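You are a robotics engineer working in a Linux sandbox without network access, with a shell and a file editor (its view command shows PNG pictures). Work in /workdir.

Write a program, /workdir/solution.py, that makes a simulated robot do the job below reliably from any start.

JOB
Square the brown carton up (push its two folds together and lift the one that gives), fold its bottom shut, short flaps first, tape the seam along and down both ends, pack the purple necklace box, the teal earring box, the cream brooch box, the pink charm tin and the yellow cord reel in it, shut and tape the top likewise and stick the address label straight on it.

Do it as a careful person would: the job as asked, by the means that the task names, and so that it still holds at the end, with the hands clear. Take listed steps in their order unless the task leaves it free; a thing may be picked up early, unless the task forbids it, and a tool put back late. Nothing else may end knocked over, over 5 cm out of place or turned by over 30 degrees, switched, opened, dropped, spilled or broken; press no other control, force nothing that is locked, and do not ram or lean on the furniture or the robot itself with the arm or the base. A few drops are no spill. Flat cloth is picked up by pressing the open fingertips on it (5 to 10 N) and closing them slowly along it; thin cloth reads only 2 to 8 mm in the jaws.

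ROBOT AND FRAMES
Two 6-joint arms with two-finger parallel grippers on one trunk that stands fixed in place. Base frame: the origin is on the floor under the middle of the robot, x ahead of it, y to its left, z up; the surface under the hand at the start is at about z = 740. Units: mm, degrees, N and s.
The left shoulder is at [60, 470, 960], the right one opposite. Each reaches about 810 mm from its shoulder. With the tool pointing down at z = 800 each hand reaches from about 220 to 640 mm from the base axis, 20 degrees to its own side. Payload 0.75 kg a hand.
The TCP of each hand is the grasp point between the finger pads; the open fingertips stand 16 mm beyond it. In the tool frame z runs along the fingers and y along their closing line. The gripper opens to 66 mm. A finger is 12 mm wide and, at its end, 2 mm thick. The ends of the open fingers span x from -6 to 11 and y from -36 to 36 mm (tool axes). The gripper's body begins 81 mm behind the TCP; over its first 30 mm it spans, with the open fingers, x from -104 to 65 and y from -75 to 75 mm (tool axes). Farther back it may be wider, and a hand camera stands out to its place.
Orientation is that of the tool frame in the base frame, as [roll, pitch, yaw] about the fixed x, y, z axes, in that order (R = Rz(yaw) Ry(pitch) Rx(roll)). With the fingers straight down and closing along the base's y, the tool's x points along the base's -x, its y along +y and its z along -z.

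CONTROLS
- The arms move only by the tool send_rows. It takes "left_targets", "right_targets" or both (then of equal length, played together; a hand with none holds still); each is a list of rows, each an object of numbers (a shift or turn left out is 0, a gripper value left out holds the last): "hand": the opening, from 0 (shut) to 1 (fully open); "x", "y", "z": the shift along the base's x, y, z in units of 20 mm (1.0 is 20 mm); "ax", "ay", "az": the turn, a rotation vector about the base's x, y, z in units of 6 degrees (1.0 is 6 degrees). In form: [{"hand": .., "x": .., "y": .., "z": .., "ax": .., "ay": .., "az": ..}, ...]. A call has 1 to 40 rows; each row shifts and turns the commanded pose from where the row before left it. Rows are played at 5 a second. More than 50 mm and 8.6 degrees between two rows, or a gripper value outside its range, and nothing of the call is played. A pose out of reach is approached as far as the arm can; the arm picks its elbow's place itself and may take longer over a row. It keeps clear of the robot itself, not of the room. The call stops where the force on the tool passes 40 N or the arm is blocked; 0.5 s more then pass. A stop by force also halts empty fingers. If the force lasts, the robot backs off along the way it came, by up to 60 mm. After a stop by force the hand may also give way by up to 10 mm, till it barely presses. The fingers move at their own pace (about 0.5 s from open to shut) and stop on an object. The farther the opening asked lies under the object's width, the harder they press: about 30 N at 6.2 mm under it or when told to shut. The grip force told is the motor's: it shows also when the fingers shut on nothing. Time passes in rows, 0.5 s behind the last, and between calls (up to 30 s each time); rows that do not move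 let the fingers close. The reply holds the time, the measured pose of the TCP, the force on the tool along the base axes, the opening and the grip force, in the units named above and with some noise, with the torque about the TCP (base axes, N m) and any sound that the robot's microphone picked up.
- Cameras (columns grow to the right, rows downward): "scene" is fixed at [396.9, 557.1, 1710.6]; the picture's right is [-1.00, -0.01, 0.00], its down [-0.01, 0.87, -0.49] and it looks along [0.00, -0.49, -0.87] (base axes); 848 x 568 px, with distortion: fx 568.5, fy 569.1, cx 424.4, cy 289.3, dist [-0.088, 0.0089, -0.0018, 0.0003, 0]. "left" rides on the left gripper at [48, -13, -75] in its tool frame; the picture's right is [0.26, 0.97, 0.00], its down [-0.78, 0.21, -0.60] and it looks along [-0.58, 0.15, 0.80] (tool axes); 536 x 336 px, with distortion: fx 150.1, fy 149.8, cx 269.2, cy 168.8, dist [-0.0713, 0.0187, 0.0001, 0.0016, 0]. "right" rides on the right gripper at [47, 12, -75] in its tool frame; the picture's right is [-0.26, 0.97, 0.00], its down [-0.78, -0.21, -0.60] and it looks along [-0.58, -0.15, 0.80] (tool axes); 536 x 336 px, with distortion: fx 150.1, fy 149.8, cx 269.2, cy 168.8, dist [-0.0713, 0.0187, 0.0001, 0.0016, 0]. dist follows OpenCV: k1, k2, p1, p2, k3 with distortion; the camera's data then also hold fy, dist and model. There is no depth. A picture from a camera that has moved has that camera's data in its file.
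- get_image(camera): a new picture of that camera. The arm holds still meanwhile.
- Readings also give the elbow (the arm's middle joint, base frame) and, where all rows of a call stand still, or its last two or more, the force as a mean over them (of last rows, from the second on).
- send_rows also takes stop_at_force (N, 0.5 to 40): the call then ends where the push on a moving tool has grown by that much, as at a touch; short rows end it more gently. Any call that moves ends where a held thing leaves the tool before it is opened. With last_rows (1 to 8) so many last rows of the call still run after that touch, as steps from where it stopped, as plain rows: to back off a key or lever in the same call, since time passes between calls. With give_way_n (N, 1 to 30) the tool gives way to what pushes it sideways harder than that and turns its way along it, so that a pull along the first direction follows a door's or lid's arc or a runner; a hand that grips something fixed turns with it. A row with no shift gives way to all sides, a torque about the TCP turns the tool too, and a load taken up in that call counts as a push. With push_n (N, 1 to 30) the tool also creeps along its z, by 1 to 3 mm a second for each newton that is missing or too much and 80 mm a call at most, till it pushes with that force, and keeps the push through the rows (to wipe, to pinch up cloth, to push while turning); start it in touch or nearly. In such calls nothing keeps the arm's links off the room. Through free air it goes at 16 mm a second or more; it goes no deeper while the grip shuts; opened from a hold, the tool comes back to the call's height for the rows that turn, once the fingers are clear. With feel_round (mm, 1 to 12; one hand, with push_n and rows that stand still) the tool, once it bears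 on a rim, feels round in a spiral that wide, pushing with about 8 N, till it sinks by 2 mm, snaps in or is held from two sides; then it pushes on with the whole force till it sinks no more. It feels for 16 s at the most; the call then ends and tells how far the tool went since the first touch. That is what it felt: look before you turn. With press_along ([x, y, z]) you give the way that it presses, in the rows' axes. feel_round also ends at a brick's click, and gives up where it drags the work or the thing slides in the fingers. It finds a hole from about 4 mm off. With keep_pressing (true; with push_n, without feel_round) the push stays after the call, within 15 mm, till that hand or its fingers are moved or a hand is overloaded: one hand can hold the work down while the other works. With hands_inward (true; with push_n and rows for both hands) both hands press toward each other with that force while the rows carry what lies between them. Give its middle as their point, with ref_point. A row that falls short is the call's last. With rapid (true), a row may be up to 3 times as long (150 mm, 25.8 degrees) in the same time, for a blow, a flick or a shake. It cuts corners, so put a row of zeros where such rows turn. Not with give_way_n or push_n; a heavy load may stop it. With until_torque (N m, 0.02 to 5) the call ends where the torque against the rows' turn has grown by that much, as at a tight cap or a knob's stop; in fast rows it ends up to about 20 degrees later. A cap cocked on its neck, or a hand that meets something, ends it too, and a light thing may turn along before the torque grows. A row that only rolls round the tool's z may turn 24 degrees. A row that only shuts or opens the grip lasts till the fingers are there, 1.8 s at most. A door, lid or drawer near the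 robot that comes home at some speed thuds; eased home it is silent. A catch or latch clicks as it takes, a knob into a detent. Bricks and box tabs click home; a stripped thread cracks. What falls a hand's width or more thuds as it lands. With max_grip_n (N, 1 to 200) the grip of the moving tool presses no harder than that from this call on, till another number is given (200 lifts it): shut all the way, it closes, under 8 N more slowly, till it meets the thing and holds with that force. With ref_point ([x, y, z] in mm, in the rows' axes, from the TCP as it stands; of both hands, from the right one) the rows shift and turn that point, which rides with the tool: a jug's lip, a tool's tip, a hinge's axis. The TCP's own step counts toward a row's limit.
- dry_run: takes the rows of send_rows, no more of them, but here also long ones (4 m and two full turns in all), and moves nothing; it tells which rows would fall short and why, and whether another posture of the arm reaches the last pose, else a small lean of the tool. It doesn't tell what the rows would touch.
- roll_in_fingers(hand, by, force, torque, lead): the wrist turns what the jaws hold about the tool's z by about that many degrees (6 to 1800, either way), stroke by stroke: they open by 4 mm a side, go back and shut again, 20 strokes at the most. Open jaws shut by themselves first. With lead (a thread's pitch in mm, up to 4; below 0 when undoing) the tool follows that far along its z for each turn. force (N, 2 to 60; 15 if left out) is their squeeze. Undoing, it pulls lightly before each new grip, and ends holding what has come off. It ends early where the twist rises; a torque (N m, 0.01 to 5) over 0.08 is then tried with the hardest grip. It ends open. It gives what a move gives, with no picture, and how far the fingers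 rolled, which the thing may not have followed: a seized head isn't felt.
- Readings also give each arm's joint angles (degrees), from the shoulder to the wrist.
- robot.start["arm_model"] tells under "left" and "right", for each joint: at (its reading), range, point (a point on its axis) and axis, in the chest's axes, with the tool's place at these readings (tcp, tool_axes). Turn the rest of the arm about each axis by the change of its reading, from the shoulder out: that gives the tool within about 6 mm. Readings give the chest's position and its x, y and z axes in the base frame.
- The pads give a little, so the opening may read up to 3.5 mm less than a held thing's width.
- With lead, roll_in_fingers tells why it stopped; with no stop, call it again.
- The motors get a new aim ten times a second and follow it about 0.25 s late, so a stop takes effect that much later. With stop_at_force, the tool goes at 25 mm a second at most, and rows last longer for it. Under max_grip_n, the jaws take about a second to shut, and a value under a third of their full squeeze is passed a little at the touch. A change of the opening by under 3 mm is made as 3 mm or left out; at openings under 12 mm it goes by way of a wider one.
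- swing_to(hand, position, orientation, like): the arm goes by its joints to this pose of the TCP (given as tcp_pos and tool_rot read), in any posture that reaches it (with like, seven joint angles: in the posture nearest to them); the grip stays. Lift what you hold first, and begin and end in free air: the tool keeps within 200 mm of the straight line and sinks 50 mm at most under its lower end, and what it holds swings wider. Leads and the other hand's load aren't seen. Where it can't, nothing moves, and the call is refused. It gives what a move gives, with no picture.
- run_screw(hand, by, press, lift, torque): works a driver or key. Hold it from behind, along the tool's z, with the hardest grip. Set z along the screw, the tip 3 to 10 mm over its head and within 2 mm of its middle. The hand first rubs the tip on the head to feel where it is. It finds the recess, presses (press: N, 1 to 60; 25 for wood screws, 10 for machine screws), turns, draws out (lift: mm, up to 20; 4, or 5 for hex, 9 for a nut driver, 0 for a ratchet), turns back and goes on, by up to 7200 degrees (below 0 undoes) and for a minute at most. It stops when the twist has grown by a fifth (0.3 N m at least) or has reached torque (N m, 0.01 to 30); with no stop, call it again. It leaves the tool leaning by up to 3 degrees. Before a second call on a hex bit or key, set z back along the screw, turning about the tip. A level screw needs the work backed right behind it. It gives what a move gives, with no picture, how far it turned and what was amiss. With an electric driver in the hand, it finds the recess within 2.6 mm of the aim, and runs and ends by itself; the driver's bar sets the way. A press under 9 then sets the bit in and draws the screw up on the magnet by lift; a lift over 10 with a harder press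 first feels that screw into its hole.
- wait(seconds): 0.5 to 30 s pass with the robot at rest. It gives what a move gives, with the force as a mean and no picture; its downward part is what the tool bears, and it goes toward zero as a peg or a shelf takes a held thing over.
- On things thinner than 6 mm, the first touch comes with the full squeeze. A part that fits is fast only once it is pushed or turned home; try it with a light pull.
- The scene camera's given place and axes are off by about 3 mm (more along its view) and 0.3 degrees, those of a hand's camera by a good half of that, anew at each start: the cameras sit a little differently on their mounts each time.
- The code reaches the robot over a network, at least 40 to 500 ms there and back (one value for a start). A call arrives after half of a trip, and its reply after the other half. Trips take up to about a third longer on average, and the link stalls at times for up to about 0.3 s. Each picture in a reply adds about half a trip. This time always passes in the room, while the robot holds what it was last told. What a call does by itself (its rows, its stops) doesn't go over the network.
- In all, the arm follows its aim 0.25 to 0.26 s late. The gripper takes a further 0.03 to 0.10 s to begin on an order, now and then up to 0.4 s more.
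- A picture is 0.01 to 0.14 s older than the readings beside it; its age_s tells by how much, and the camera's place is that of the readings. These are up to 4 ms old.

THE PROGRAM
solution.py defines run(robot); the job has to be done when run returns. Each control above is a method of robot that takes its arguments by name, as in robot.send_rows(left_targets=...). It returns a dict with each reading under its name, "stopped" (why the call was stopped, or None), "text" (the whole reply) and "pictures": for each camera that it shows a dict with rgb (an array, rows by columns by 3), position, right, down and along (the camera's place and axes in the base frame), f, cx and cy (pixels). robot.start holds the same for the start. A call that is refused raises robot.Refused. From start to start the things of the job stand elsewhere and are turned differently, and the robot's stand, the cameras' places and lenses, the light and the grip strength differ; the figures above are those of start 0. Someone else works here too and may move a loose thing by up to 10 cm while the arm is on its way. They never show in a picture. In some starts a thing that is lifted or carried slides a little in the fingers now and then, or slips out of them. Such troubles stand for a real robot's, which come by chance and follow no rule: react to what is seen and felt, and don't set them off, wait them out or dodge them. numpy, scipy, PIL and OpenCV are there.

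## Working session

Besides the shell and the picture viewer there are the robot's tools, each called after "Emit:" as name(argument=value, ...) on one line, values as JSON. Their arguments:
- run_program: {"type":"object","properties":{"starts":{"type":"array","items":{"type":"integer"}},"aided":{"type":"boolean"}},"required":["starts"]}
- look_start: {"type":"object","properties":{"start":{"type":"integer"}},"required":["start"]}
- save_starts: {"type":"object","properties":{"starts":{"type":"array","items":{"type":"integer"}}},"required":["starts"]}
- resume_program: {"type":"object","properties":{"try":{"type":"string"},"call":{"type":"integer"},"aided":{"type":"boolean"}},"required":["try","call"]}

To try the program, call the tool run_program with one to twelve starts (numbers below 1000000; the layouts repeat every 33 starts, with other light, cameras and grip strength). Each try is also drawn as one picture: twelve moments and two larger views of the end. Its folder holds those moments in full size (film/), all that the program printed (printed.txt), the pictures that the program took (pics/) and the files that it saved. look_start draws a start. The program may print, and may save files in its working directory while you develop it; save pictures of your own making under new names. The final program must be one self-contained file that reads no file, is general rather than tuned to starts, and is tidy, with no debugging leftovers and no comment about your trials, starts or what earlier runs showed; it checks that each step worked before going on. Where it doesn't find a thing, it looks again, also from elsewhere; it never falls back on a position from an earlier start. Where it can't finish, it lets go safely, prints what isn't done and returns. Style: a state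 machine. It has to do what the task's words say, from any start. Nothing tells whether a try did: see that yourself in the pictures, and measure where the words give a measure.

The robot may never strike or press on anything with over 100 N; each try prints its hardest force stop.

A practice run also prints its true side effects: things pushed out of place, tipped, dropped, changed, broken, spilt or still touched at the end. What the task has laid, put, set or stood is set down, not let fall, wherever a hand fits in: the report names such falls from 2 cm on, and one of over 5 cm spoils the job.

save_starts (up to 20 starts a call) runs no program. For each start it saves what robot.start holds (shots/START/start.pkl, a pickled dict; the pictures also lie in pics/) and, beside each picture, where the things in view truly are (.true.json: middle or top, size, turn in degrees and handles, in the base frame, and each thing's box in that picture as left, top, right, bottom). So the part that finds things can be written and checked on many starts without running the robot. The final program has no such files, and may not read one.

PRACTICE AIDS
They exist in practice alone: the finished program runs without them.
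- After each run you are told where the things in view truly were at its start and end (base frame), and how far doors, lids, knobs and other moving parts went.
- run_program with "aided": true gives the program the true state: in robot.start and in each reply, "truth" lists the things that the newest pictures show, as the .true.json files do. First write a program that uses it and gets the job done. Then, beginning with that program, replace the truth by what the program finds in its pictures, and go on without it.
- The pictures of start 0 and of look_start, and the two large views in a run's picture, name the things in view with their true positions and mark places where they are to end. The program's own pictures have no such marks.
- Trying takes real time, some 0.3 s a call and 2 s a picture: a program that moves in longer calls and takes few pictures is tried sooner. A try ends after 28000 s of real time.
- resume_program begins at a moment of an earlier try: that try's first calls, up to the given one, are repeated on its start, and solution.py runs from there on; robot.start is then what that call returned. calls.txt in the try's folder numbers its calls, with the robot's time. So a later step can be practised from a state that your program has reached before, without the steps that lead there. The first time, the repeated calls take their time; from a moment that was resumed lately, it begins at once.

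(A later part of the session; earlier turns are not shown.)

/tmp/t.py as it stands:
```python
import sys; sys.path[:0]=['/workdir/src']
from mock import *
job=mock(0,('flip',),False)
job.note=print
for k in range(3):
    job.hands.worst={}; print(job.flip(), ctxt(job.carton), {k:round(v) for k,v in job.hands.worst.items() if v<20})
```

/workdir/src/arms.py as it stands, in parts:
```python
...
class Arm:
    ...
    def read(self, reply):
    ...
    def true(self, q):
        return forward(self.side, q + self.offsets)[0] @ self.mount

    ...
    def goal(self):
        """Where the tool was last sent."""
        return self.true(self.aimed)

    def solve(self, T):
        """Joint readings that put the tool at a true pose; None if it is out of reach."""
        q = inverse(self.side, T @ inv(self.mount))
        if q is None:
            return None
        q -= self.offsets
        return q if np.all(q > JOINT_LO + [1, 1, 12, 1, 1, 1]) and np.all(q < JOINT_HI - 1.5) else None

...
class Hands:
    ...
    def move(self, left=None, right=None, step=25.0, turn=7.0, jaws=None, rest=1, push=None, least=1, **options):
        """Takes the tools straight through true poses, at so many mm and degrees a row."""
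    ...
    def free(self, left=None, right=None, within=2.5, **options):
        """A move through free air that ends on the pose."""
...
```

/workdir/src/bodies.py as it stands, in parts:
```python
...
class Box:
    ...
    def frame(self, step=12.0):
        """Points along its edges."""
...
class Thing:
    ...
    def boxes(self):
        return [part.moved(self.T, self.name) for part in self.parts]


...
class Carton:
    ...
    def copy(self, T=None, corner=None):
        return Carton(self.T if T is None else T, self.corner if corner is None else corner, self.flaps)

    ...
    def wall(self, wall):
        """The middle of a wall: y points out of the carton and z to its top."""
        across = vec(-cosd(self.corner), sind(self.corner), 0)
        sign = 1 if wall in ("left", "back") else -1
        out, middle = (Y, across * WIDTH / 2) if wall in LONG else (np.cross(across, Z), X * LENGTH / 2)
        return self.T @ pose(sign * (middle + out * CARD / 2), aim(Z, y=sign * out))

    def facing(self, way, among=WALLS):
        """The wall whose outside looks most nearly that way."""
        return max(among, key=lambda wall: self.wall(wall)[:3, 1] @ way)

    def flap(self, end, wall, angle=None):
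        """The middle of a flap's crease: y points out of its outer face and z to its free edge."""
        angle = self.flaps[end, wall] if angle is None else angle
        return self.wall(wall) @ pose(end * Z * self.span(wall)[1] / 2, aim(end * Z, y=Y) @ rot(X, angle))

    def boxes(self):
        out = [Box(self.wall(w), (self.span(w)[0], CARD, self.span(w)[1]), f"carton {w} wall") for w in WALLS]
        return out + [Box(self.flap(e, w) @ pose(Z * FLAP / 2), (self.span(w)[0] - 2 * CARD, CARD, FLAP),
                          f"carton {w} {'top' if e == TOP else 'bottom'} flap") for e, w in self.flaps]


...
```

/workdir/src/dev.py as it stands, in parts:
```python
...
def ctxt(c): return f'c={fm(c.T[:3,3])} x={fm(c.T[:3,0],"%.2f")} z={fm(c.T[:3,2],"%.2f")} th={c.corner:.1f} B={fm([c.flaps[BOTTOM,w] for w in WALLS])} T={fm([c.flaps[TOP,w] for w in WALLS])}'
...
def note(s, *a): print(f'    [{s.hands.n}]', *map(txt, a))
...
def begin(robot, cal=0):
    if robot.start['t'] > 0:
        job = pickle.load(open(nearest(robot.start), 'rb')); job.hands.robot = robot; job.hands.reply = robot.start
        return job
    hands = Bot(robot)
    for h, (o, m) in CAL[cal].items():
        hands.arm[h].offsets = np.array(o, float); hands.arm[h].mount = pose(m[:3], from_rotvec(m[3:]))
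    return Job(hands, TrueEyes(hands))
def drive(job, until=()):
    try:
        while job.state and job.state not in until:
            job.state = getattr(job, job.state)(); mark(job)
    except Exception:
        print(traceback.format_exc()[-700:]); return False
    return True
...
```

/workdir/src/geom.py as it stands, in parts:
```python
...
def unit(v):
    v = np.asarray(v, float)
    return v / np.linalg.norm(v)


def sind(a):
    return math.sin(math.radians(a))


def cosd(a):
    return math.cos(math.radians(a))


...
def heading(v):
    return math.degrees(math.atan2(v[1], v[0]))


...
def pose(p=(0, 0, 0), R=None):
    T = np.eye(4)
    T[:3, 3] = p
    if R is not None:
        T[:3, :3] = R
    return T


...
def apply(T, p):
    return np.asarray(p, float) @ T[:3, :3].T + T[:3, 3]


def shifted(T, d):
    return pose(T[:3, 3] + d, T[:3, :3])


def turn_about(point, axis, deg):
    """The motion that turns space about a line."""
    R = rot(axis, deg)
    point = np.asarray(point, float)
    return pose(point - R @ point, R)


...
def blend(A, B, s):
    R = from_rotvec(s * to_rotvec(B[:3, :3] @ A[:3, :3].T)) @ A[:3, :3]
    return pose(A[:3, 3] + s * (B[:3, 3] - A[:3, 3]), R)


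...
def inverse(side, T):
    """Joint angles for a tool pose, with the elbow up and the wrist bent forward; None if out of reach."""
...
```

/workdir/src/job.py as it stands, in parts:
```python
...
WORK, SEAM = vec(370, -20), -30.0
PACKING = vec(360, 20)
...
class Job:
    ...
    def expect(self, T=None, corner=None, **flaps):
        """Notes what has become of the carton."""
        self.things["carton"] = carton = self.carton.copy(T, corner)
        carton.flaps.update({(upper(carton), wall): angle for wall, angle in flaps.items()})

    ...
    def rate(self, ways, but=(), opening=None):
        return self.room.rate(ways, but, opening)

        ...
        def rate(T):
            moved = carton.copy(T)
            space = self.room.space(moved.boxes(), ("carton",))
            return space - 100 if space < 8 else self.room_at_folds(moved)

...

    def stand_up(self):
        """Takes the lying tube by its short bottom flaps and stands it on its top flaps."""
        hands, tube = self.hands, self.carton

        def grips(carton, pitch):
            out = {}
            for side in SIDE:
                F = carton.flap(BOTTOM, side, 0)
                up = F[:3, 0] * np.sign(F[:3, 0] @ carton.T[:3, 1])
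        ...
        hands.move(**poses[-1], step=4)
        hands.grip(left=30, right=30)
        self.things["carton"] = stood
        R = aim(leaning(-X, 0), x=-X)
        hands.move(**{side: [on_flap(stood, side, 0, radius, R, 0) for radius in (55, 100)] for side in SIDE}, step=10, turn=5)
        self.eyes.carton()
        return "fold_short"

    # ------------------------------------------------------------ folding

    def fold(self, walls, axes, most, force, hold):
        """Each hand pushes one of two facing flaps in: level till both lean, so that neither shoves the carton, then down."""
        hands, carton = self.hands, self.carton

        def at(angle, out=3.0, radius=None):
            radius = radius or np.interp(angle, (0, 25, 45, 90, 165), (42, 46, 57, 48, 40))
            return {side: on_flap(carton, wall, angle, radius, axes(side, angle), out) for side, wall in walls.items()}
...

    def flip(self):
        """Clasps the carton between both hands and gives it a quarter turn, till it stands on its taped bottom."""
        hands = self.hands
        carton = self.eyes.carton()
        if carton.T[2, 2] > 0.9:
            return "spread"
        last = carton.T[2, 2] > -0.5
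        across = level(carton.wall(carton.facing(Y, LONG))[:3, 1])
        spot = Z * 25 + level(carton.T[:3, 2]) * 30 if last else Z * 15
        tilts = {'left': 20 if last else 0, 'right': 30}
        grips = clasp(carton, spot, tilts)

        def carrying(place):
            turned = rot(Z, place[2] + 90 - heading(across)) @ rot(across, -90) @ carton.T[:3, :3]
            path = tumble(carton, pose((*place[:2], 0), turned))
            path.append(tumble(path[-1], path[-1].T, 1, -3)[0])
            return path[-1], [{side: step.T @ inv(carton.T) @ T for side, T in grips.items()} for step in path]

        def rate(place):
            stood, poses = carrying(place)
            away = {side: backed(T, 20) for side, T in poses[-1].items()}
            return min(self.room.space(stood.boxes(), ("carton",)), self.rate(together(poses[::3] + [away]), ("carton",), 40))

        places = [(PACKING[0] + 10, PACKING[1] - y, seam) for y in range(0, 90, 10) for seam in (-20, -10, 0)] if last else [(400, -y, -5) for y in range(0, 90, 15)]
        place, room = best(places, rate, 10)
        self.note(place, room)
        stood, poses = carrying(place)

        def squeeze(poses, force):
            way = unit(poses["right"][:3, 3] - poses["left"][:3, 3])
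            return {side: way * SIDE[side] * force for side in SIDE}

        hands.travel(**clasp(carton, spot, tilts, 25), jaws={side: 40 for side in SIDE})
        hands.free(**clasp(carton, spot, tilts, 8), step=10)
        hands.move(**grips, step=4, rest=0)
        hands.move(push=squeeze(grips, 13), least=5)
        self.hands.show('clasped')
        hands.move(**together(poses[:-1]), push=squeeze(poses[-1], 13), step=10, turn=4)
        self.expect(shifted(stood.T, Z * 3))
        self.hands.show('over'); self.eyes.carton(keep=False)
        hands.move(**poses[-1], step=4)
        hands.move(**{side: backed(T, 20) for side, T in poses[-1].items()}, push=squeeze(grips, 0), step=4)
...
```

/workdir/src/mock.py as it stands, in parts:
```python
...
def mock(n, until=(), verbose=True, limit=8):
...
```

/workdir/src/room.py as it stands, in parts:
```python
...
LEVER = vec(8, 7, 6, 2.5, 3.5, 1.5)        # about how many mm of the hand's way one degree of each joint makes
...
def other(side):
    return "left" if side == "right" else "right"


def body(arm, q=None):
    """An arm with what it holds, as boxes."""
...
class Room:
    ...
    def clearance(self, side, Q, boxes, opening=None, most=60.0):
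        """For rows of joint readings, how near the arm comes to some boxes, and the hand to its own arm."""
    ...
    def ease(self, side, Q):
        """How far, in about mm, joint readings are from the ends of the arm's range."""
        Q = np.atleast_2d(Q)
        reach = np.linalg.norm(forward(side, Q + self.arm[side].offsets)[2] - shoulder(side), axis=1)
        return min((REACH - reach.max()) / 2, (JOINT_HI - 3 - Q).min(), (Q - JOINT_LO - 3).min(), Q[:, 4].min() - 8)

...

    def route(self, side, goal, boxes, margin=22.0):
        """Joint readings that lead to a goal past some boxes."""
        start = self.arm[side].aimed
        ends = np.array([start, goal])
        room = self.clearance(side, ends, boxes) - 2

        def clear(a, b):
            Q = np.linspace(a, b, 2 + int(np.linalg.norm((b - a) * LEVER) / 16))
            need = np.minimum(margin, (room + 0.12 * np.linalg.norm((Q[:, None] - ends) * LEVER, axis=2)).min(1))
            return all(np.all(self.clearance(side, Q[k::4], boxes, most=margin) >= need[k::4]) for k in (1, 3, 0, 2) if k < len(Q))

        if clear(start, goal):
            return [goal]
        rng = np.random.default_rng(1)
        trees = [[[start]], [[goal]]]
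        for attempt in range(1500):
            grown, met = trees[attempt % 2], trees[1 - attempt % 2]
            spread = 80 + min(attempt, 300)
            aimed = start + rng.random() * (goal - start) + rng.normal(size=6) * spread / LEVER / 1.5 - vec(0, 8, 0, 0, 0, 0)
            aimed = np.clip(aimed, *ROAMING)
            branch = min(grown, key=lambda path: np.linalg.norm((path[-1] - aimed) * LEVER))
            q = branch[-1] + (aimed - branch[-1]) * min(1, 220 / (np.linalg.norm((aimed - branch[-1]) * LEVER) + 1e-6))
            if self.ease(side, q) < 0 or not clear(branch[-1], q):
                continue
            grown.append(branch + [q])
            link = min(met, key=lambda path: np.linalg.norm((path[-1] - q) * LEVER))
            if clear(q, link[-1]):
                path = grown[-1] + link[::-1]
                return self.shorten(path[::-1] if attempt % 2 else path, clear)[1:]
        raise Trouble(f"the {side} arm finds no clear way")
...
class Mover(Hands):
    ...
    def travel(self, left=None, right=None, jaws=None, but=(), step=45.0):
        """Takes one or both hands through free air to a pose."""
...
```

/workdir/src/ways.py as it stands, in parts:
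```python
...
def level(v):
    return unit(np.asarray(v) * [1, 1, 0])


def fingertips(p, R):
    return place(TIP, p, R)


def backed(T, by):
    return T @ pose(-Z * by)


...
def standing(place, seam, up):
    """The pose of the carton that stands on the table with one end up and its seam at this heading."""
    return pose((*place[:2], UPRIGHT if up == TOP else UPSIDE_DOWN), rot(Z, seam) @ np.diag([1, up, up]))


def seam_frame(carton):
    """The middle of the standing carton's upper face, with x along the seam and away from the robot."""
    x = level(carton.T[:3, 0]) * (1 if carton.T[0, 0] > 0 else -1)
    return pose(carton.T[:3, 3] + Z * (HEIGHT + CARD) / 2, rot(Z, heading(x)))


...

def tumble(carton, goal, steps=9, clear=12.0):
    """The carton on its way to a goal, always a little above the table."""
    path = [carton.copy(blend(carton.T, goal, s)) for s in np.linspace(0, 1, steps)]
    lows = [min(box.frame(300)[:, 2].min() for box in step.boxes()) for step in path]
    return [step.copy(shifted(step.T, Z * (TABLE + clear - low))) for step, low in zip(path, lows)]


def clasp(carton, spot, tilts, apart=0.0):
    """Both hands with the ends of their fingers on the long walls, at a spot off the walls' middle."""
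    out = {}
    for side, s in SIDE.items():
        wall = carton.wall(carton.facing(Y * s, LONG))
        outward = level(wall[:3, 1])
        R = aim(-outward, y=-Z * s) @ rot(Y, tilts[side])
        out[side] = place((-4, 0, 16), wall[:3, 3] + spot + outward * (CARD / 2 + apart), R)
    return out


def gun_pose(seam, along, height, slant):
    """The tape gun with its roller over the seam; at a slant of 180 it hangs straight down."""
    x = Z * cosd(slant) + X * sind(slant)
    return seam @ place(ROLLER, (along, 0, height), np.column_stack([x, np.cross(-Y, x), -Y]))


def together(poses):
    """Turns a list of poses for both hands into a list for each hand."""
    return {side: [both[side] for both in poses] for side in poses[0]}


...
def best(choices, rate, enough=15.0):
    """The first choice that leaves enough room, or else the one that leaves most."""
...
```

Emit:
resume_program(try="074_start0", call=159, aided=true)

```text
start 0: the program ran to its end; ended at 408 s after 25 calls; force stops 0; side effects: none; picture: runs/079_start0/film.png
truly, at the start (base frame, mm): brown carton middle [484.0, 89.0, 742.0], turned -87.0 degrees; purple necklace box middle [355.0, 327.0, 765.0], turned 92.0 degrees; teal earring box middle [459.0, 288.0, 767.0], turned 92.0 degrees; cream brooch box middle [451.0, 381.0, 766.0], turned 92.0 degrees; pink charm tin middle [558.0, 296.0, 768.0], turned 95.0 degrees; yellow cord reel middle [551.0, 390.0, 769.0], turned 95.0 degrees; address label middle [405.0, -452.0, 815.0], turned -93.0 degrees; brown carton back bottom flap middle [402.0, -65.0, 751.0], turned to 0.0 degrees (shut 90.0, open 0.0); brown carton back wall middle [491.0, -61.0, 751.0], turned to 178.0 degrees (shut 90.0, open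 0.0); brown carton front bottom flap middle [396.0, 85.0, 742.0], turned to 0.0 degrees (shut 90.0, open 0.0); brown carton left bottom flap middle [398.0, 120.0, 748.0], turned to 0.0 degrees (shut 90.0, open 0.0); brown carton back top flap middle [580.0, -57.0, 751.0], turned to 0.0 degrees (shut 90.0, open 0.0); brown carton left wall middle [483.0, 124.0, 748.0], turned to 2.0 degrees (shut 90.0, open 0.0); red tape gun middle [450.0, -293.0, 769.0], turned -3.0 degrees; grey project board middle [460.0, 336.0, 745.0], turned 95.0 degrees; brown carton front top flap middle [573.0, 92.0, 742.0], turned to 0.0 degrees (shut 90.0, open 0.0)
truly, at the end (base frame, mm): brown carton middle [409.0, -62.0, 792.0], turned 170.0 degrees; purple necklace box middle [355.0, 327.0, 765.0], turned 92.0 degrees; brown carton inside top [423.0, 14.0, 748.0], turned 170.0 degrees; teal earring box middle [459.0, 288.0, 767.0], turned 92.0 degrees; cream brooch box middle [451.0, 381.0, 766.0], turned 92.0 degrees; pink charm tin middle [558.0, 296.0, 768.0], turned 95.0 degrees; yellow cord reel middle [551.0, 390.0, 769.0], turned 95.0 degrees; address label middle [405.0, -452.0, 815.0], turned -93.0 degrees; brown carton back wall middle [430.0, 91.0, 792.0], turned to 92.6 degrees (shut 90.0, open 0.0); brown carton back top flap middle [430.0, 90.0, 881.0], turned to 1.0 degrees (shut 90.0, open 0.0); brown carton front top flap middle [409.0, -61.0, 881.0], turned to 0.6 degrees (shut 90.0, open 0.0); brown carton right wall middle [310.0, 34.0, 792.0], turned to 87.4 degrees (shut 90.0, open 0.0); brown carton right top flap middle [310.0, 34.0, 877.0], turned to 0.2 degrees (shut 90.0, open 0.0); brown carton back bottom flap middle [423.0, 53.0, 742.0], turned to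 90.3 degrees (shut 90.0, open 0.0); brown carton right bottom flap middle [347.0, 29.0, 747.0], turned to 91.4 degrees (shut 90.0, open 0.0); brown carton front bottom flap middle [416.0, -24.0, 742.0], turned to 90.3 degrees (shut 90.0, open 0.0)
truly, parts that move: brown carton back bottom flap turns from 90 (shut) to 0 (open) degrees: 0 at the start, 0 to 90.4 on the way, 90.3 at the end; brown carton back wall turns from 90 (shut) to 0 (open) degrees: 178 at the start, 92.6 to 178 on the way, 92.6 at the end; brown carton front bottom flap turns from 90 (shut) to 0 (open) degrees: 0 at the start, 0 to 90.4 on the way, 90.3 at the end; brown carton left bottom flap turns from 90 (shut) to 0 (open) degrees: 0 at the start, 0 to 95.3 on the way, 93.1 at the end; brown carton back top flap turns from 90 (shut) to 0 (open) degrees: 0 at the start, 0 to 1.7 on the way, 1 at the end; brown carton left wall turns from 90 (shut) to 0 (open) degrees: 2 at the start, 2 to 87.4 on the way, 87.4 at the end; brown carton front top flap turns from 90 (shut) to 0 (open) degrees: 0 at the start, 0 to 0.6 on the way, 0.6 at the end; brown carton right wall turns from 90 (shut) to 0 (open) degrees: 87.4 at the start, 87.4 to 87.4 on the way, 87.4 at the end
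    [160]  c=359,-29,867 x=-0.86,0.51,-0.00 z=0.00,0.00,-1.00 th=87.4 B=90,95,90,93 T=0,0,0,0 off 1/0
    [160] (400, 0, -5) 12.1
  [167] clasped | L p=405,52,881 e=-1,-1,-1 r=-0,-0,-0 F=2,12,2 j=40 | R p=312,-107,881 e=0,3,-0 r=0,1,-0 F=-12,-15,6 j=40
  [168] over | L p=393,96,868 e=-1,0,-1 r=0,-0,0 F=6,8,3 j=40 | R p=379,-89,872 e=2,3,2 r=0,0,-0 F=-9,-20,5 j=40
    [169]  c=395,4,867 x=0.00,-0.00,-1.00 z=1.00,-0.09,0.00 th=87.4 B=90,95,90,93 T=0,0,1,0 off 12/0
[172] t=383 flip
    [173]  c=394,4,854 x=-0.00,-0.05,-1.00 z=1.00,-0.08,0.00 th=87.4 B=90,94,90,93 T=0,0,1,0 off 8/3
    [173] (370.0, 20.0, -10) 13.6
  [178] clasped | L p=434,93,880 e=1,-2,2 r=-0,0,0 F=-12,16,6 j=40 | R p=422,-93,879 e=2,0,0 r=-0,0,-0 F=-8,-17,6 j=40
  [179] over | L p=360,115,838 e=-2,-3,2 r=0,0,-0 F=4,8,4 j=40 | R p=331,-67,845 e=3,2,6 r=1,0,-0 F=2,-8,8 j=40
    [180]  c=419,12,792 x=0.98,-0.18,-0.00 z=0.00,-0.00,1.00 th=87.4 B=90,94,90,91 T=1,0,1,0 off 49/2
[183] t=407 flip
    [184]  c=420,14,792 x=0.98,-0.18,-0.00 z=0.00,0.00,1.00 th=87.4 B=90,94,90,91 T=1,0,1,0 off 50/2
```

```bash
cd /workdir/src; python3 - <<'E'
s=open('job.py').read()
s=s.replace("tilts = {'left': 20 if last else 0, 'right': 30}\n","""tilts, _ = best([{"left": 5 * last, "right": tilt} for tilt in (5, 15, 25)],
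                        lambda tilts: self.rate(together([clasp(carton, spot, tilts, 25), clasp(carton, spot, tilts)]), ("carton",), 40), 8)
""").replace("self.note(place, room)","self.note(place, room, tilts)").replace("for seam in (-20, -10, 0)]","for seam in (-20, -10, 0, 10)]")
open('job.py','w').write(s)
E
python3 /tmp/t.py
```

```text
0 fetch_gun {'gun r': -10} 
(400, 0, -5) 8.472536949919203 {'left': 0, 'right': 5}
flip c=400,0,854 x=0.00,-0.00,-1.00 z=1.00,-0.09,0.00 th=90.0 B=90,90,90,90 T=0,0,0,0 {'ease l': 10, 'ease r': 8, 'platform r': 17}
(370.0, 0.0, 0) 3.884952640129427 {'left': 5, 'right': 5}
flip c=370,0,792 x=1.00,0.00,0.00 z=-0.00,-0.00,1.00 th=90.0 B=90,90,90,90 T=0,0,0,0 {'ease l': 4, 'necklace box l': 15, 'ease r': 4, 'gun r': 10}
spread c=370,0,792 x=1.00,0.00,0.00 z=-0.00,-0.00,1.00 th=90.0 B=90,90,90,90 T=0,0,0,0 {}
```

```bash
cd /workdir/src; python3 - <<'E'
s=open('ways.py').read()
a=s.index('def clasp('); b=s.index('def gun_pose(')
s=s[:a]+'''def clasp(carton, apart=0.0):
    """Both hands with the ends of their fingers square on the long walls."""
    walls = {side: carton.wall(carton.facing(Y * s, LONG)) for side, s in SIDE.items()}
    return {side: fingertips(apply(W, Y * (CARD / 2 + apart)) + Z * 15, aim(-level(W[:3, 1]), x=-Z) @ rot(Y, 4)) for side, W in walls.items()}


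def squeezing(poses, force):
    """Pushes of both hands toward each other."""
    way = unit(poses["right"][:3, 3] - poses["left"][:3, 3])
    return {side: way * SIDE[side] * force for side in SIDE}


def carried(poses, carton, path):
    """The poses of hands that hold the carton on its way."""
    return [{side: step.T @ inv(carton.T) @ T for side, T in poses.items()} for step in path]


'''+s[b:]
s=s.replace('''    """The carton on its way to a goal, always a little above the table."""
    path = [carton.copy(blend(carton.T, goal, s)) for s in np.linspace(0, 1, steps)]
    lows = [min(box.frame(300)[:, 2].min() for box in step.boxes()) for step in path]
    return [step.copy(shifted(step.T, Z * (TABLE + clear - low))) for step, low in zip(path, lows)]''','''    """The carton on its way to a goal, a little above the table, and at last set down."""
    path = [carton.copy(blend(carton.T, goal, s)) for s in [*np.linspace(0, 1, 7), 1]]
    lows = [min(box.frame(300)[:, 2].min() for box in step.boxes()) for step in path]
    return [step.copy(shifted(step.T, Z * (TABLE + clear - low))) for step, low, clear in zip(path, lows, [12] * 7 + [-2])]''').replace("def tumble(carton, goal, steps=9, clear=12.0):","def tumble(carton, goal):")
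open('ways.py','w').write(s)
s=open('job.py').read()
a=s.index('    def stand_up(self):'); b=s.index('    # ------------------------------------------------------------ folding')
s=s[:a]+'''    def upend(self, end, among, goals, staggers):
        """Takes the lying carton by two flaps at the end that faces the robot, and stands it with that end up."""
        hands, carton = self.hands, self.carton
        walls = {side: carton.facing(Y * SIDE[side], among) for side in SIDE}
        up = max((sign * axis for axis in np.eye(3)[:2] for sign in (1, -1)), key=lambda axis: carton.T[2, :3] @ axis)

        def grips(carton, pitch, stagger, depth=18):
            way = carton.T[:3, :3] @ up
            flaps = {side: carton.flap(end, wall, 0) for side, wall in walls.items()}
            return {side: pose(apply(F, Z * (FLAP - depth)) + way * stagger * SIDE[side], aim(-F[:3, 2] * cosd(pitch) - way * sind(pitch), x=-way))
                    for side, F in flaps.items()}

        def plan(goal, pitch, stagger):
            path = tumble(carton.copy(corner=90), goal)
            grip, R = grips(carton, pitch, stagger), aim(-Z, x=-goal[:3, :3] @ up)
            leave = [{side: pose(T[:3, 3], R) for side, T in grips(path[-1], 0, stagger, depth).items()} for depth in (10, -30)]
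            return [{side: backed(T, 45) for side, T in grip.items()}, grip], [grips(step, pitch, stagger) for step in path], leave

        def rate(choice):
            space = self.room.space(carton.copy(choice[0]).boxes(), ("carton",))
            return space - 100 if space < 10 else self.rate(together(sum(plan(*choice), [])), ("carton",), 40)

        choice, room = best([(goal, pitch, stagger) for goal in goals for pitch in (30, 22, 15) for stagger in staggers], rate, 10)
        self.note(choice[0][:3, 3], choice[1:], room)
        (near, grip), way, leave = plan(*choice)
        hands.travel(**near, jaws={side: 40 for side in SIDE})
        hands.free(**grip, step=10)
        hands.grip(left=0, right=0)
        hands.move(**together(way[:-1]), step=12, turn=4, rest=0)
        hands.move(**way[-1], step=4)
        hands.grip(left=30, right=30)
        self.expect(choice[0], 90)
        hands.move(**together(leave), step=10, turn=5)
        self.eyes.carton()

    def stand_up(self):
        self.upend(BOTTOM, SHORT, [standing((350, -15), 90, BOTTOM)], [0])
        return "fold_short"

'''+s[b:]
a=s.index('    def flip(self):')
s=s[:a]+'''    def flip(self):
        """Clasps the carton between both hands and lays it on its far end, with its open top toward the robot."""
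        hands = self.hands
        carton = self.eyes.carton()
        across = level(carton.wall(carton.facing(Y, LONG))[:3, 1])
        grips = clasp(carton)

        def path(place):
            return tumble(carton, pose((*place, 0), rot(Z, 90 - heading(across)) @ rot(across, 90) @ carton.T[:3, :3]))

        def rate(place):
            poses = carried(grips, carton, path(place))
            away = {side: backed(T, 20) for side, T in poses[-1].items()}
            return min(self.room.space(path(place)[-1].boxes(), ("carton",)), self.rate(together(poses + [away]), ("carton",), 40))

        place, room = best([(x, y) for y in (0, -20, -40, 20) for x in (450, 430)], rate, 8)
        self.note(place, room)
        poses = carried(grips, carton, path(place))
        hands.travel(**clasp(carton, 25), jaws={side: 40 for side in SIDE})
        hands.free(**clasp(carton, 8), step=10)
        hands.move(**grips, step=4, rest=0)
        hands.move(push=squeezing(grips, 13), least=5)
        hands.move(**together(poses[:-1]), push=squeezing(poses[-1], 13), step=10, turn=4, rest=0)
        hands.move(**poses[-1], step=4)
        self.expect(path(place)[-1].T)
        hands.move(**{side: backed(T, 20) for side, T in poses[-1].items()}, push=squeezing(grips, 0), step=4)
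        self.eyes.carton()
        return "stand_upright"

    def stand_upright(self):
        turn = 180 * (self.carton.T[2, 0] < 0)
        self.upend(TOP, LONG, [standing(PACKING - (0, y), SEAM + turn, TOP) for y in range(0, 90, 15)], [55, -55])
        return "spread"
'''
open('job.py','w').write(s)
E
python3 mock.py "[0]" spread v
```

```text
0 survey {} 0.1s cpu, 2 s
0 make_room {} 2.3s cpu, 12 s
0 square {} 1.0s cpu, 49 s
0 stand_up {} 3.7s cpu, 28 s
0 fold_short {} 0.5s cpu, 22 s
0 turn {} 0.2s cpu, 14 s
0 fold_long {} 0.4s cpu, 18 s
0 fetch_gun {'gun r': -10} 0.2s cpu, 14 s
0 hold_flaps {} 0.1s cpu, 9 s
0 tape_far_end {} 0.4s cpu, 23 s
0 tape_seam {} 0.8s cpu, 34 s
0 tape_near_end {} 0.3s cpu, 21 s
0 return_gun {} 0.3s cpu, 17 s
0 flip TROUBLE a hand cannot reach its place
```

```bash
cd /workdir/src; cat > /tmp/t.py <<'E'
import sys; sys.path[:0]=['/workdir/src']
from mock import *
job=mock(0,('flip',),False)
c=job.carton; P=clasp(c)
for s in P:
  for a in range(-180,180,30):
    T=P[s]@pose(R=rot(Z,a)); q=inverse(s,T); print(s,a,T[:3,0].round(1),q, round(job.rate({s:[T]},('carton',),40)))
E
python3 /tmp/t.py
```

```text
0 fetch_gun {'gun r': -10} 
left -180 [-0.  -0.1  1. ] [27.3 54.9 73.8 85.2 89.6 51.2] 12
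left -150 [-0.5  0.2  0.9] [27.3 54.9 73.8 85.2 89.6 21.2] 12
left -120 [-0.8  0.4  0.5] [27.3 54.9 73.8 85.2 89.6 -8.8] 12
left -90 [-0.9  0.5 -0. ] [ 27.3  54.9  73.8  85.2  89.6 -38.8] 12
left -60 [-0.7  0.5 -0.5] [ 27.3  54.9  73.8  85.2  89.6 -68.8] 12
left -30 [-0.4  0.3 -0.9] [ 27.3  54.9  73.8  85.2  89.6 -98.8] 12
left 0 [ 0.   0.1 -1. ] [  27.3   54.9   73.8   85.2   89.6 -128.8] 12
left 30 [ 0.5 -0.2 -0.9] [  27.3   54.9   73.8   85.2   89.6 -158.8] 12
left 60 [ 0.8 -0.4 -0.5] [ 27.3  54.9  73.8  85.2  89.6 171.2] 1
left 90 [ 0.9 -0.5 -0. ] [ 27.3  54.9  73.8  85.2  89.6 141.2] 12
left 120 [ 0.7 -0.5  0.5] [ 27.3  54.9  73.8  85.2  89.6 111.2] 12
left 150 [ 0.4 -0.3  0.9] [27.3 54.9 73.8 85.2 89.6 81.2] 12
right -180 [0.  0.1 1. ] [ 50.2  29.6 140.  169.9  75.8   1.8] 2
right -150 [ 0.5 -0.2  0.9] [ 50.2  29.6 140.  169.9  75.8  31.8] 2
right -120 [ 0.8 -0.4  0.5] [ 50.2  29.6 140.  169.9  75.8  61.8] -4
right -90 [ 0.9 -0.5 -0. ] [ 50.2  29.6 140.  169.9  75.8  91.8] 2
right -60 [ 0.7 -0.5 -0.5] [ 50.2  29.6 140.  169.9  75.8 121.8] 2
right -30 [ 0.4 -0.3 -0.9] [ 50.2  29.6 140.  169.9  75.8 151.8] 2
right 0 [-0.  -0.1 -1. ] [  50.2   29.6  140.   169.9   75.8 -178.2] -1000
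right 30 [-0.5  0.2 -0.9] [  50.2   29.6  140.   169.9   75.8 -148.2] 2
right 60 [-0.8  0.4 -0.5] [  50.2   29.6  140.   169.9   75.8 -118.2] 2
right 90 [-0.9  0.5 -0. ] [ 50.2  29.6 140.  169.9  75.8 -88.2] 2
right 120 [-0.7  0.5  0.5] [ 50.2  29.6 140.  169.9  75.8 -58.2] 2
right 150 [-0.4  0.3  0.9] [ 50.2  29.6 140.  169.9  75.8 -28.2] 2
```

```bash
cd /workdir/src; python3 - <<'E'
s=open('ways.py').read()
a=s.index('def clasp('); b=s.index('def squeezing(')
s=s[:a]+'''def clasp(carton, tilt=4.0):
    """Both hands with the ends of their fingers on the long walls. These hold only if they stand nearly square on them."""
    out = {}
    for side, roll, lean in (("left", 0, 4), ("right", 30, tilt)):
        wall = carton.wall(carton.facing(Y * SIDE[side], LONG))
        R = aim(-level(wall[:3, 1]), x=-Z) @ rot(Z, roll) @ rot(Y, lean)
        out[side] = place((-4, 0, 16), apply(wall, Y * CARD / 2) + Z * 15, R)
    return out


def withdrawn(poses, by):
    return {side: backed(T, by) for side, T in poses.items()}


'''+s[b:]
open('ways.py','w').write(s)
s=open('job.py').read()
a=s.index('    def flip(self):'); b=s.index('    def stand_upright(')
s=s[:a]+'''    def flip(self):
        """Clasps the carton between both hands, turns it straight and lays it on its far end, with its open top toward the robot."""
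        hands = self.hands
        carton = self.eyes.carton()
        askew = heading(seam_frame(carton)[:3, 0])
        turning = [carton.copy(turn_about(carton.T[:3, 3], Z, -askew * s) @ carton.T) for s in np.linspace(0, 1, 5)]
        grips = [clasp(step, tilt) for step, tilt in zip(turning, (30, 24, 16, 8, 4))]

        def path(place):
            return tumble(turning[-1], pose((*place, 0), rot(Y, 90) @ turning[-1].T[:3, :3]))

        def rate(place):
            poses = carried(grips[-1], turning[-1], path(place))
            return min(self.room.space(path(place)[-1].boxes(), ("carton",)), self.rate(together(poses + [withdrawn(poses[-1], 20)]), ("carton",), 40))

        place, room = best([(x, y) for y in (0, -20, -40, 20) for x in (450, 430)], rate, 8)
        self.note(place, room, self.rate(together([withdrawn(grips[0], 25)] + grips), ("carton",), 40))
        poses = carried(grips[-1], turning[-1], path(place))
        hands.travel(**withdrawn(grips[0], 28), jaws={side: 40 for side in SIDE})
        hands.free(**withdrawn(grips[0], 9), step=10)
        hands.move(**grips[0], step=4, rest=0)
        hands.move(push=squeezing(grips[0], 7), least=3, rest=0)
        hands.move(**together(grips[1:]), push=squeezing(grips[-1], 13), step=10, turn=4)
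        hands.move(**together(poses[:-1]), step=10, turn=4, rest=0)
        hands.move(**poses[-1], step=4)
        self.expect(path(place)[-1].T)
        hands.move(**withdrawn(poses[-1], 20), push=squeezing(poses[-1], 0), step=4)
        self.eyes.carton()
        return "stand_upright"

'''+s[b:]
open('job.py','w').write(s)
E
cat > /tmp/t.py <<'E'
import sys; sys.path[:0]=['/workdir/src']
from mock import *
job=mock(0,('flip',),False)
job.note=print
while job.state and hasattr(job,job.state):
    job.hands.worst={}; st=job.state; job.state=getattr(job,st)(); print(st, ctxt(job.carton), {k:round(v) for k,v in job.hands.worst.items() if v<20})
E
python3 /tmp/t.py
```

```text
0 fetch_gun {'gun r': -10} 
(450, 20) 0.8205085629367659 11.533970400022483
flip c=450,20,852 x=-0.00,-0.00,1.00 z=-1.00,0.00,-0.00 th=90.0 B=90,90,90,90 T=0,0,0,0 {'ease l': 12, 'earring box l': 17, 'ease r': 13, 'gun r': 1}
[360.   20.  792.2] (30, -55) 10.727493817551533Traceback (most recent call last):
  File "/tmp/t.py", line 6, in <module>
    job.hands.worst={}; st=job.state; job.state=getattr(job,st)(); print(st, ctxt(job.carton), {k:round(v) for k,v in job.hands.worst.items() if v<20})
                                                ~~~~~~~~~~~~~~~^^
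  File "/workdir/src/job.py", line 411, in stand_upright
    self.upend(TOP, LONG, [standing(PACKING - (0, y), SEAM + turn, TOP) for y in range(0, 90, 15)], [55, -55])
    ~~~~~~~~~~^^^^^^^^^^^^^^^^^^^^^^^^^^^^^^^^^^^^^^^^^^^^^^^^^^^^^^^^^^^^^^^^^^^^^^^^^^^^^^^^^^^^^^^^^^^^^^^^
  File "/workdir/src/job.py", line 169, in upend
    hands.travel(**near, jaws={side: 40 for side in SIDE})
    ~~~~~~~~~~~~^^^^^^^^^^^^^^^^^^^^^^^^^^^^^^^^^^^^^^^^^^
  File "/workdir/src/room.py", line 159, in travel
    routes[side] = room.route(side, goals[side], boxes + body(self.arm[other(side)], at[other(side)]))
                   ~~~~~~~~~~^^^^^^^^^^^^^^^^^^^^^^^^^^^^^^^^^^^^^^^^^^^^^^^^^^^^^^^^^^^^^^^^^^^^^^^^^
  File "/workdir/src/room.py", line 119, in route
    raise Trouble(f"the {side} arm finds no clear way")
arms.Trouble: the left arm finds no clear way
```

```bash
cd /workdir/src; for r in 10 18; do sed -i -E "s/\(\"right\", [0-9]+, tilt\)/(\"right\", $r, tilt)/" ways.py; python3 /tmp/t.py 2>&1 | head -5; done
cat > /tmp/t2.py <<'E'
import sys; sys.path[:0]=['/workdir/src']
from mock import *
job=mock(0,('stand_upright',),False)
h=job.hands
def tr(left=None,right=None,**k):
    for s,T in (('left',left),('right',right)):
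        q=h.arm[s].solve(T); print(s,T[:3,3],h.arm[s].aimed,q,[(b.name,round(job.room.clearance(s,q,[b],40)[0])) for b in job.room.boxes() if job.room.clearance(s,q,[b],40)[0]<30])
        print('   now',[(b.name,round(job.room.clearance(s,h.arm[s].aimed,[b],40)[0])) for b in job.room.boxes() if job.room.clearance(s,h.arm[s].aimed,[b],40)[0]<30])
    sys.exit()
h.travel=tr; job.stand_upright()
E
python3 /tmp/t2.py
```

```text
0 fetch_gun {'gun r': -10} 
(450, 0) 11.334212764846257 11.533970400022483
flip c=450,0,852 x=-0.00,-0.00,1.00 z=-1.00,0.00,-0.00 th=90.0 B=90,90,90,90 T=0,0,0,0 {'ease l': 12, 'ease r': 14, 'gun r': 11}
[360.   20.  792.2] (30, -55) 10.727493817551533
Traceback (most recent call last):
0 fetch_gun {'gun r': -10} 
(450, 0) 7.635935569499225 11.533970400022483
flip c=450,0,852 x=-0.00,-0.00,1.00 z=-1.00,0.00,-0.00 th=90.0 B=90,90,90,90 T=0,0,0,0 {'ease l': 12, 'ease r': 14, 'gun r': 8}
[360.   20.  792.2] (30, -55) 10.727493817551533
Traceback (most recent call last):
0 fetch_gun {'gun r': -10} 
0 flip {'gun r': 8} 
left [302.   76.8 819. ] [ 20.5  52.   92.9 103.6  80.6 -56.1] [ 80.1  36.7 108.4 -79.1  60.3 139.5] [('platform', 16), ('carton back top flap', 19)]
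   now [('earring box', 28), ('carton back wall', 20)]
right [302.  -76.8 929. ] [ 20.5  52.6  92.8 104.6  81.7 -38.7] [ 80.1  21.5 107.4 -70.9  64.5 121.8] [('carton front top flap', 19), ('carton left top flap', 29)]
   now [('table', 28), ('gun', 8), ('carton front wall', 20)]
```

```bash
cd /workdir/src; sed -i -E "s/\(\"right\", [0-9]+, tilt\)/(\"right\", 10, tilt)/" ways.py; python3 - <<'E'
s=open('room.py').read()
s=s.replace("min(1, 220 / (np.linalg.norm((aimed - branch[-1]) * LEVER) + 1e-6))","min(1, rng.choice((220, 120, 50)) / (np.linalg.norm((aimed - branch[-1]) * LEVER) + 1e-6))")
open('room.py','w').write(s)
E
time python3 /tmp/t.py 2>&1 | head -5
cat > /tmp/t2.py <<'E'
import sys; sys.path[:0]=['/workdir/src']
from mock import *
job=mock(0,('stand_upright',),False)
h=job.hands; room=job.room
def tr(left=None,right=None,**k):
    for a in h.arm.values(): a.opening=40
    ql=h.arm['left'].solve(left); qr=h.arm['right'].solve(right)
    print(room.clearance('left',ql,body(h.arm['right'],qr)), room.clearance('left',ql,[]),room.clearance('left',h.arm['left'].aimed,[]))
    B=room.boxes()
    for f in np.linspace(0,1,11):
        q=h.arm['left'].aimed*(1-f)+ql*f; print(q,room.clearance('left',q,[]),room.clearance('left',q,B))
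    sys.exit()
h.travel=tr; job.stand_upright()
E
python3 /tmp/t2.py
```

```text
0 fetch_gun {'gun r': -10} 
(450, 0) 11.334212764846257 11.533970400022483
flip c=450,0,852 x=-0.00,-0.00,1.00 z=-1.00,0.00,-0.00 th=90.0 B=90,90,90,90 T=0,0,0,0 {'ease l': 12, 'ease r': 14, 'gun r': 11}
[360.   20.  792.2] (30, -55) 10.727493817551533
Traceback (most recent call last):
0 fetch_gun {'gun r': -10} 
[40.2] [60.] [60.]
[ 20.5  52.   92.9 103.6  80.6 -56.1] [60.] [20.]
[ 26.4  50.5  94.5  85.3  78.6 -36.5] [60.] [-1.7]
[ 32.4  49.   96.   67.1  76.6 -17. ] [60.] [0.]
[38.3 47.4 97.6 48.8 74.5  2.6] [60.] [-9.9]
[44.3 45.9 99.1 30.5 72.5 22.1] [60.] [-8.1]
[ 50.3  44.4 100.6  12.3  70.5  41.7] [60.] [-18.1]
[ 56.2  42.8 102.2  -6.   68.4  61.2] [60.] [-25.9]
[ 62.2  41.3 103.7 -24.3  66.4  80.8] [60.] [-28.1]
[ 68.2  39.7 105.3 -42.6  64.4 100.3] [60.] [-7.1]
[ 74.1  38.2 106.8 -60.8  62.3 119.9] [60.] [4.8]
[ 80.1  36.7 108.4 -79.1  60.3 139.5] [60.] [15.8]
real	0m17.669s
user	0m17.623s
sys	0m0.232s
```

```bash
cd /workdir/src; cat > /tmp/t2.py <<'E'
import sys; sys.path[:0]=['/workdir/src']
from mock import *
import traceback
job=mock(0,('stand_upright',),False)
try: job.stand_upright()
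except Trouble:
    tb=sys.exc_info()[2]
    while tb.tb_next: tb=tb.tb_next
    L=tb.tb_frame.f_locals; print([len(t) for t in L['trees']], L['room'], L['side'])
    for t in L['trees']:
        Q=np.array([p[-1] for p in t]); print(Q.min(0),Q.max(0))
    print(tb.tb_frame.f_back.f_locals['order'])
    for b in L['boxes']:
        c=job.room.clearance('left',L['ends'],[b])
        if c.min()<40: print(b.name,c)
E
python3 /tmp/t2.py
```

```text
0 fetch_gun {'gun r': -10} 
[375, 1] [18.  13.8] left
[ -26.5  -42.9   38.2 -165.    10.  -168. ] [105.8  62.  159.  165.  118.  168. ]
[ 80.1  36.7 108.4 -79.1  60.3 139.5] [ 80.1  36.7 108.4 -79.1  60.3 139.5]
['left', 'right']
table [36.5 60. ]
platform [60.  15.8]
earring box [28.5 60. ]
brooch box [38.6 60. ]
board [30.1 60. ]
carton back wall [20. 60.]
carton back bottom flap [39. 60.]
carton back top flap [57.8 19. ]
```

```bash
cd /workdir/src; python3 - <<'E'
s=open('room.py').read()
s=s.replace("""            aimed = start + rng.random() * (goal - start) + rng.normal(size=6) * spread / LEVER / 1.5 - vec(0, 8, 0, 0, 0, 0)
""","""            middle = start + rng.random() * (goal - start) if rng.random() < 0.6 else grown[rng.integers(len(grown))][-1]
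            aimed = middle + rng.normal(size=6) * spread / LEVER / 1.5 - vec(0, 8, 0, 0, 0, 0)
""")
open('room.py','w').write(s)
E
time python3 /tmp/t.py 2>&1 | head -8
cat > /workdir/solution.py <<'E'
import sys; sys.path[:0]=['/workdir/src','/workdir/exp']
from dev import *
def run(robot):
    j=begin(robot); drive(j,('spread',))
E
```

```text
0 fetch_gun {'gun r': -10} 
(450, 0) 11.334212764846257 11.533970400022483
flip c=450,0,852 x=-0.00,-0.00,1.00 z=-1.00,0.00,-0.00 th=90.0 B=90,90,90,90 T=0,0,0,0 {'ease l': 12, 'ease r': 14, 'gun r': 11}
[360.   20.  792.2] (30, -55) 10.727493817551533
Traceback (most recent call last):
  File "/tmp/t.py", line 6, in <module>
    job.hands.worst={}; st=job.state; job.state=getattr(job,st)(); print(st, ctxt(job.carton), {k:round(v) for k,v in job.hands.worst.items() if v<20})
                                                ~~~~~~~~~~~~~~~^^
real	0m16.595s
user	0m16.589s
sys	0m0.196s
```

Emit:
resume_program(try="074_start0", call=159, aided=true)

```text
start 0: the program ran to its end; ended at 386 s after 14 calls; force stops 0; side effects: none; picture: runs/080_start0/film.png
truly, at the start (base frame, mm): brown carton middle [484.0, 89.0, 742.0], turned -87.0 degrees; purple necklace box middle [355.0, 327.0, 765.0], turned 92.0 degrees; teal earring box middle [459.0, 288.0, 767.0], turned 92.0 degrees; cream brooch box middle [451.0, 381.0, 766.0], turned 92.0 degrees; pink charm tin middle [558.0, 296.0, 768.0], turned 95.0 degrees; yellow cord reel middle [551.0, 390.0, 769.0], turned 95.0 degrees; address label middle [405.0, -452.0, 815.0], turned -93.0 degrees; brown carton back bottom flap middle [402.0, -65.0, 751.0], turned to 0.0 degrees (shut 90.0, open 0.0); brown carton back wall middle [491.0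, -61.0, 751.0], turned to 178.0 degrees (shut 90.0, open 0.0); brown carton front bottom flap middle [396.0, 85.0, 742.0], turned to 0.0 degrees (shut 90.0, open 0.0); brown carton left bottom flap middle [398.0, 120.0, 748.0], turned to 0.0 degrees (shut 90.0, open 0.0); brown carton back top flap middle [580.0, -57.0, 751.0], turned to 0.0 degrees (shut 90.0, open 0.0); brown carton left wall middle [483.0, 124.0, 748.0], turned to 2.0 degrees (shut 90.0, open 0.0); red tape gun middle [450.0, -293.0, 769.0], turned -3.0 degrees; grey project board middle [460.0, 336.0, 745.0], turned 95.0 degrees; brown carton front top flap middle [573.0, 92.0, 742.0], turned to 0.0 degrees (shut 90.0, open 0.0)
truly, at the end (base frame, mm): brown carton middle [439.0, -75.0, 853.0], turned 87.0 degrees; purple necklace box middle [355.0, 327.0, 765.0], turned 92.0 degrees; teal earring box middle [459.0, 288.0, 767.0], turned 92.0 degrees; cream brooch box middle [451.0, 381.0, 766.0], turned 92.0 degrees; pink charm tin middle [558.0, 296.0, 768.0], turned 95.0 degrees; yellow cord reel middle [551.0, 390.0, 769.0], turned 95.0 degrees; address label middle [405.0, -452.0, 815.0], turned -93.0 degrees; brown carton back wall middle [446.0, 79.0, 854.0], turned to 92.6 degrees (shut 90.0, open 0.0); brown carton front bottom flap middle [491.0, -39.0, 855.0], turned to 90.3 degrees (shut 90.0, open 0.0); brown carton back bottom flap middle [495.0, 39.0, 852.0], turned to 90.4 degrees (shut 90.0, open 0.0); brown carton back top flap middle [357.0, 82.0, 854.0], turned to 0.8 degrees (shut 90.0, open 0.0); brown carton front top flap middle [350.0, -70.0, 853.0], turned to 0.5 degrees (shut 90.0, open 0.0); brown carton left bottom flap middle [487.0, -5.0, 927.0], turned to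 93.8 degrees (shut 90.0, open 0.0); brown carton left wall middle [442.0, -3.0, 965.0], turned to 87.4 degrees (shut 90.0, open 0.0); brown carton left top flap middle [358.0, 1.0, 965.0], turned to 0.0 degrees (shut 90.0, open 0.0); red tape gun middle [459.0, -294.0, 769.0], turned -6.0 degrees
truly, parts that move: brown carton back bottom flap turns from 90 (shut) to 0 (open) degrees: 0 at the start, 0 to 90.4 on the way, 90.4 at the end; brown carton back wall turns from 90 (shut) to 0 (open) degrees: 178 at the start, 92.6 to 178 on the way, 92.6 at the end; brown carton front bottom flap turns from 90 (shut) to 0 (open) degrees: 0 at the start, 0 to 90.4 on the way, 90.3 at the end; brown carton left bottom flap turns from 90 (shut) to 0 (open) degrees: 0 at the start, 0 to 95.3 on the way, 93.8 at the end; brown carton back top flap turns from 90 (shut) to 0 (open) degrees: 0 at the start, 0 to 1.7 on the way, 0.8 at the end; brown carton left wall turns from 90 (shut) to 0 (open) degrees: 2 at the start, 2 to 87.4 on the way, 87.4 at the end; brown carton front top flap turns from 90 (shut) to 0 (open) degrees: 0 at the start, 0 to 0.5 on the way, 0.5 at the end; brown carton right wall turns from 90 (shut) to 0 (open) degrees: 87.4 at the start, 87.4 to 87.4 on the way, 87.4 at the end
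    [160]  c=359,-29,867 x=-0.86,0.51,-0.00 z=0.00,0.00,-1.00 th=87.4 B=90,95,90,93 T=0,0,0,0 off 1/0
    [160] (450, 0) 13.6 10.9
    [172]  c=443,2,854 x=-0.00,-0.05,1.00 z=-1.00,0.04,-0.00 th=87.4 B=90,94,90,93 T=0,0,1,0 off 8/4
[173] t=386 stand_upright
    [173] 360.0,20.0,792.2 (30, -55) 11.0
, [55, -55])
    ~~~~~~~~~~^^^^^^^^^^^^^^^^^^^^^^^^^^^^^^^^^^^^^^^^^^^^^^^^^^^^^^^^^^^^^^^^^^^^^^^^^^^^^^^^^^^^^^^^^^^^^^^^
  File "/workdir/src/job.py", line 169, in upend
    hands.travel(**near, jaws={side: 40 for side in SIDE})
    ~~~~~~~~~~~~^^^^^^^^^^^^^^^^^^^^^^^^^^^^^^^^^^^^^^^^^^
  File "/workdir/src/room.py", line 160, in travel
    routes[side] = room.route(side, goals[side], boxes + body(self.arm[other(side)], at[other(side)]))
                   ~~~~~~~~~~^^^^^^^^^^^^^^^^^^^^^^^^^^^^^^^^^^^^^^^^^^^^^^^^^^^^^^^^^^^^^^^^^^^^^^^^^
  File "/workdir/src/room.py", line 120, in route
    raise Trouble(f"the {side} arm finds no clear way")
arms.Trouble: the left arm finds no clear way
```

```bash
cd /workdir/src; cat >> /tmp/t2.py <<'E'
    g=L['goal']; rng=np.random.default_rng(0); print(job.room.ease('left',g), job.room.clearance('left',g,L['boxes']), job.room.clearance('left',g,L['boxes'],most=22.))
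    for k in range(12):
        q=g+unit(rng.normal(size=6))*50/LEVER; print(L['clear'](g,q), job.room.clearance('left',np.linspace(g,q,5),L['boxes']))
E
python3 /tmp/t2.py
```

```text
0 fetch_gun {'gun r': -10} 
[482, 1] [18.  13.8] left
[ -54.   -67.7   38.  -159.7   10.  -168. ] [106.   62.2 161.8 165.  118.  168. ]
[ 80.1  36.7 108.4 -79.1  60.3 139.5] [ 80.1  36.7 108.4 -79.1  60.3 139.5]
['left', 'right']
table [36.5 60. ]
platform [60.  15.8]
earring box [28.5 60. ]
brooch box [38.6 60. ]
board [30.1 60. ]
carton back wall [20. 60.]
carton back bottom flap [39. 60.]
carton back top flap [57.8 19. ]
30.33684558389659 [15.8] [15.8]
False [ 15.8   9.1   2.2  -4.8 -11.9]
False [ 15.8   9.    3.4  -3.4 -10.6]
False [15.8 13.3  8.7  4.6  0.8]
False [ 15.8   6.6  -3.6 -13.8 -24.3]
False [15.8  8.   4.7 -2.  -5.5]
False [15.8  7.6 -1.3 -1.4 -1. ]
False [ 15.8  10.9   1.7  -5.9 -13.7]
False [15.8 12.7  6.  -1.7 -7.4]
False [ 15.8   9.3   2.6  -4.5 -11.8]
False [15.8 12.1  5.7  3.3  5. ]
False [15.8 11.4  3.9 -1.4  2.4]
False [15.8 12.2  7.9  2.6 -3.8]
```

```bash
cd /workdir/src; python3 - <<'E'
s=open('room.py').read()
s=s.replace("""        trees = [[[start]], [[goal]]]
""","""        trees = [[[q]] + [[q, out] for out in self.ways_out(side, q) if clear(q, out)] for q in ends]
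""")
s=s.replace("""    def route(self""","""    def ways_out(self, side, q):
        \"\"\"Joint readings a little way back, up and to the arm's own side.\"\"\"
        arm = self.arm[side]
        T = arm.true(q)
        ways = (-T[:3, 2], Z, unit(Z - T[:3, 2] + 1e-6), unit(Z + Y * SIDE[side]), Y * SIDE[side])
        out = [arm.solve(shifted(T, way * by)) for way in ways for by in (40, 90)]
        return [far for far in out if far is not None and np.abs(far - q).max() < 60]

    def route(self""")
open('room.py','w').write(s)
s=open('job.py').read()
s=s.replace("for x in (450, 430)]","for x in (465, 445)]").replace("for pitch in (30, 22, 15)","for pitch in (30, 36, 22)")
open('job.py','w').write(s)
E
time python3 /tmp/t.py 2>&1 | head -8
```

```text
0 fetch_gun {'gun r': -10} 
(465, 0) 11.33421276484603 11.533970400022483
flip c=465,0,852 x=-0.00,-0.00,1.00 z=-1.00,0.00,-0.00 th=90.0 B=90,90,90,90 T=0,0,0,0 {'ease l': 12, 'ease r': 12, 'gun r': 11}
[360.   20.  792.2] (30, -55) 10.727493817551533
Traceback (most recent call last):
  File "/tmp/t.py", line 6, in <module>
    job.hands.worst={}; st=job.state; job.state=getattr(job,st)(); print(st, ctxt(job.carton), {k:round(v) for k,v in job.hands.worst.items() if v<20})
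                                                ~~~~~~~~~~~~~~~^^
real	0m19.456s
user	0m19.269s
sys	0m0.251s
```

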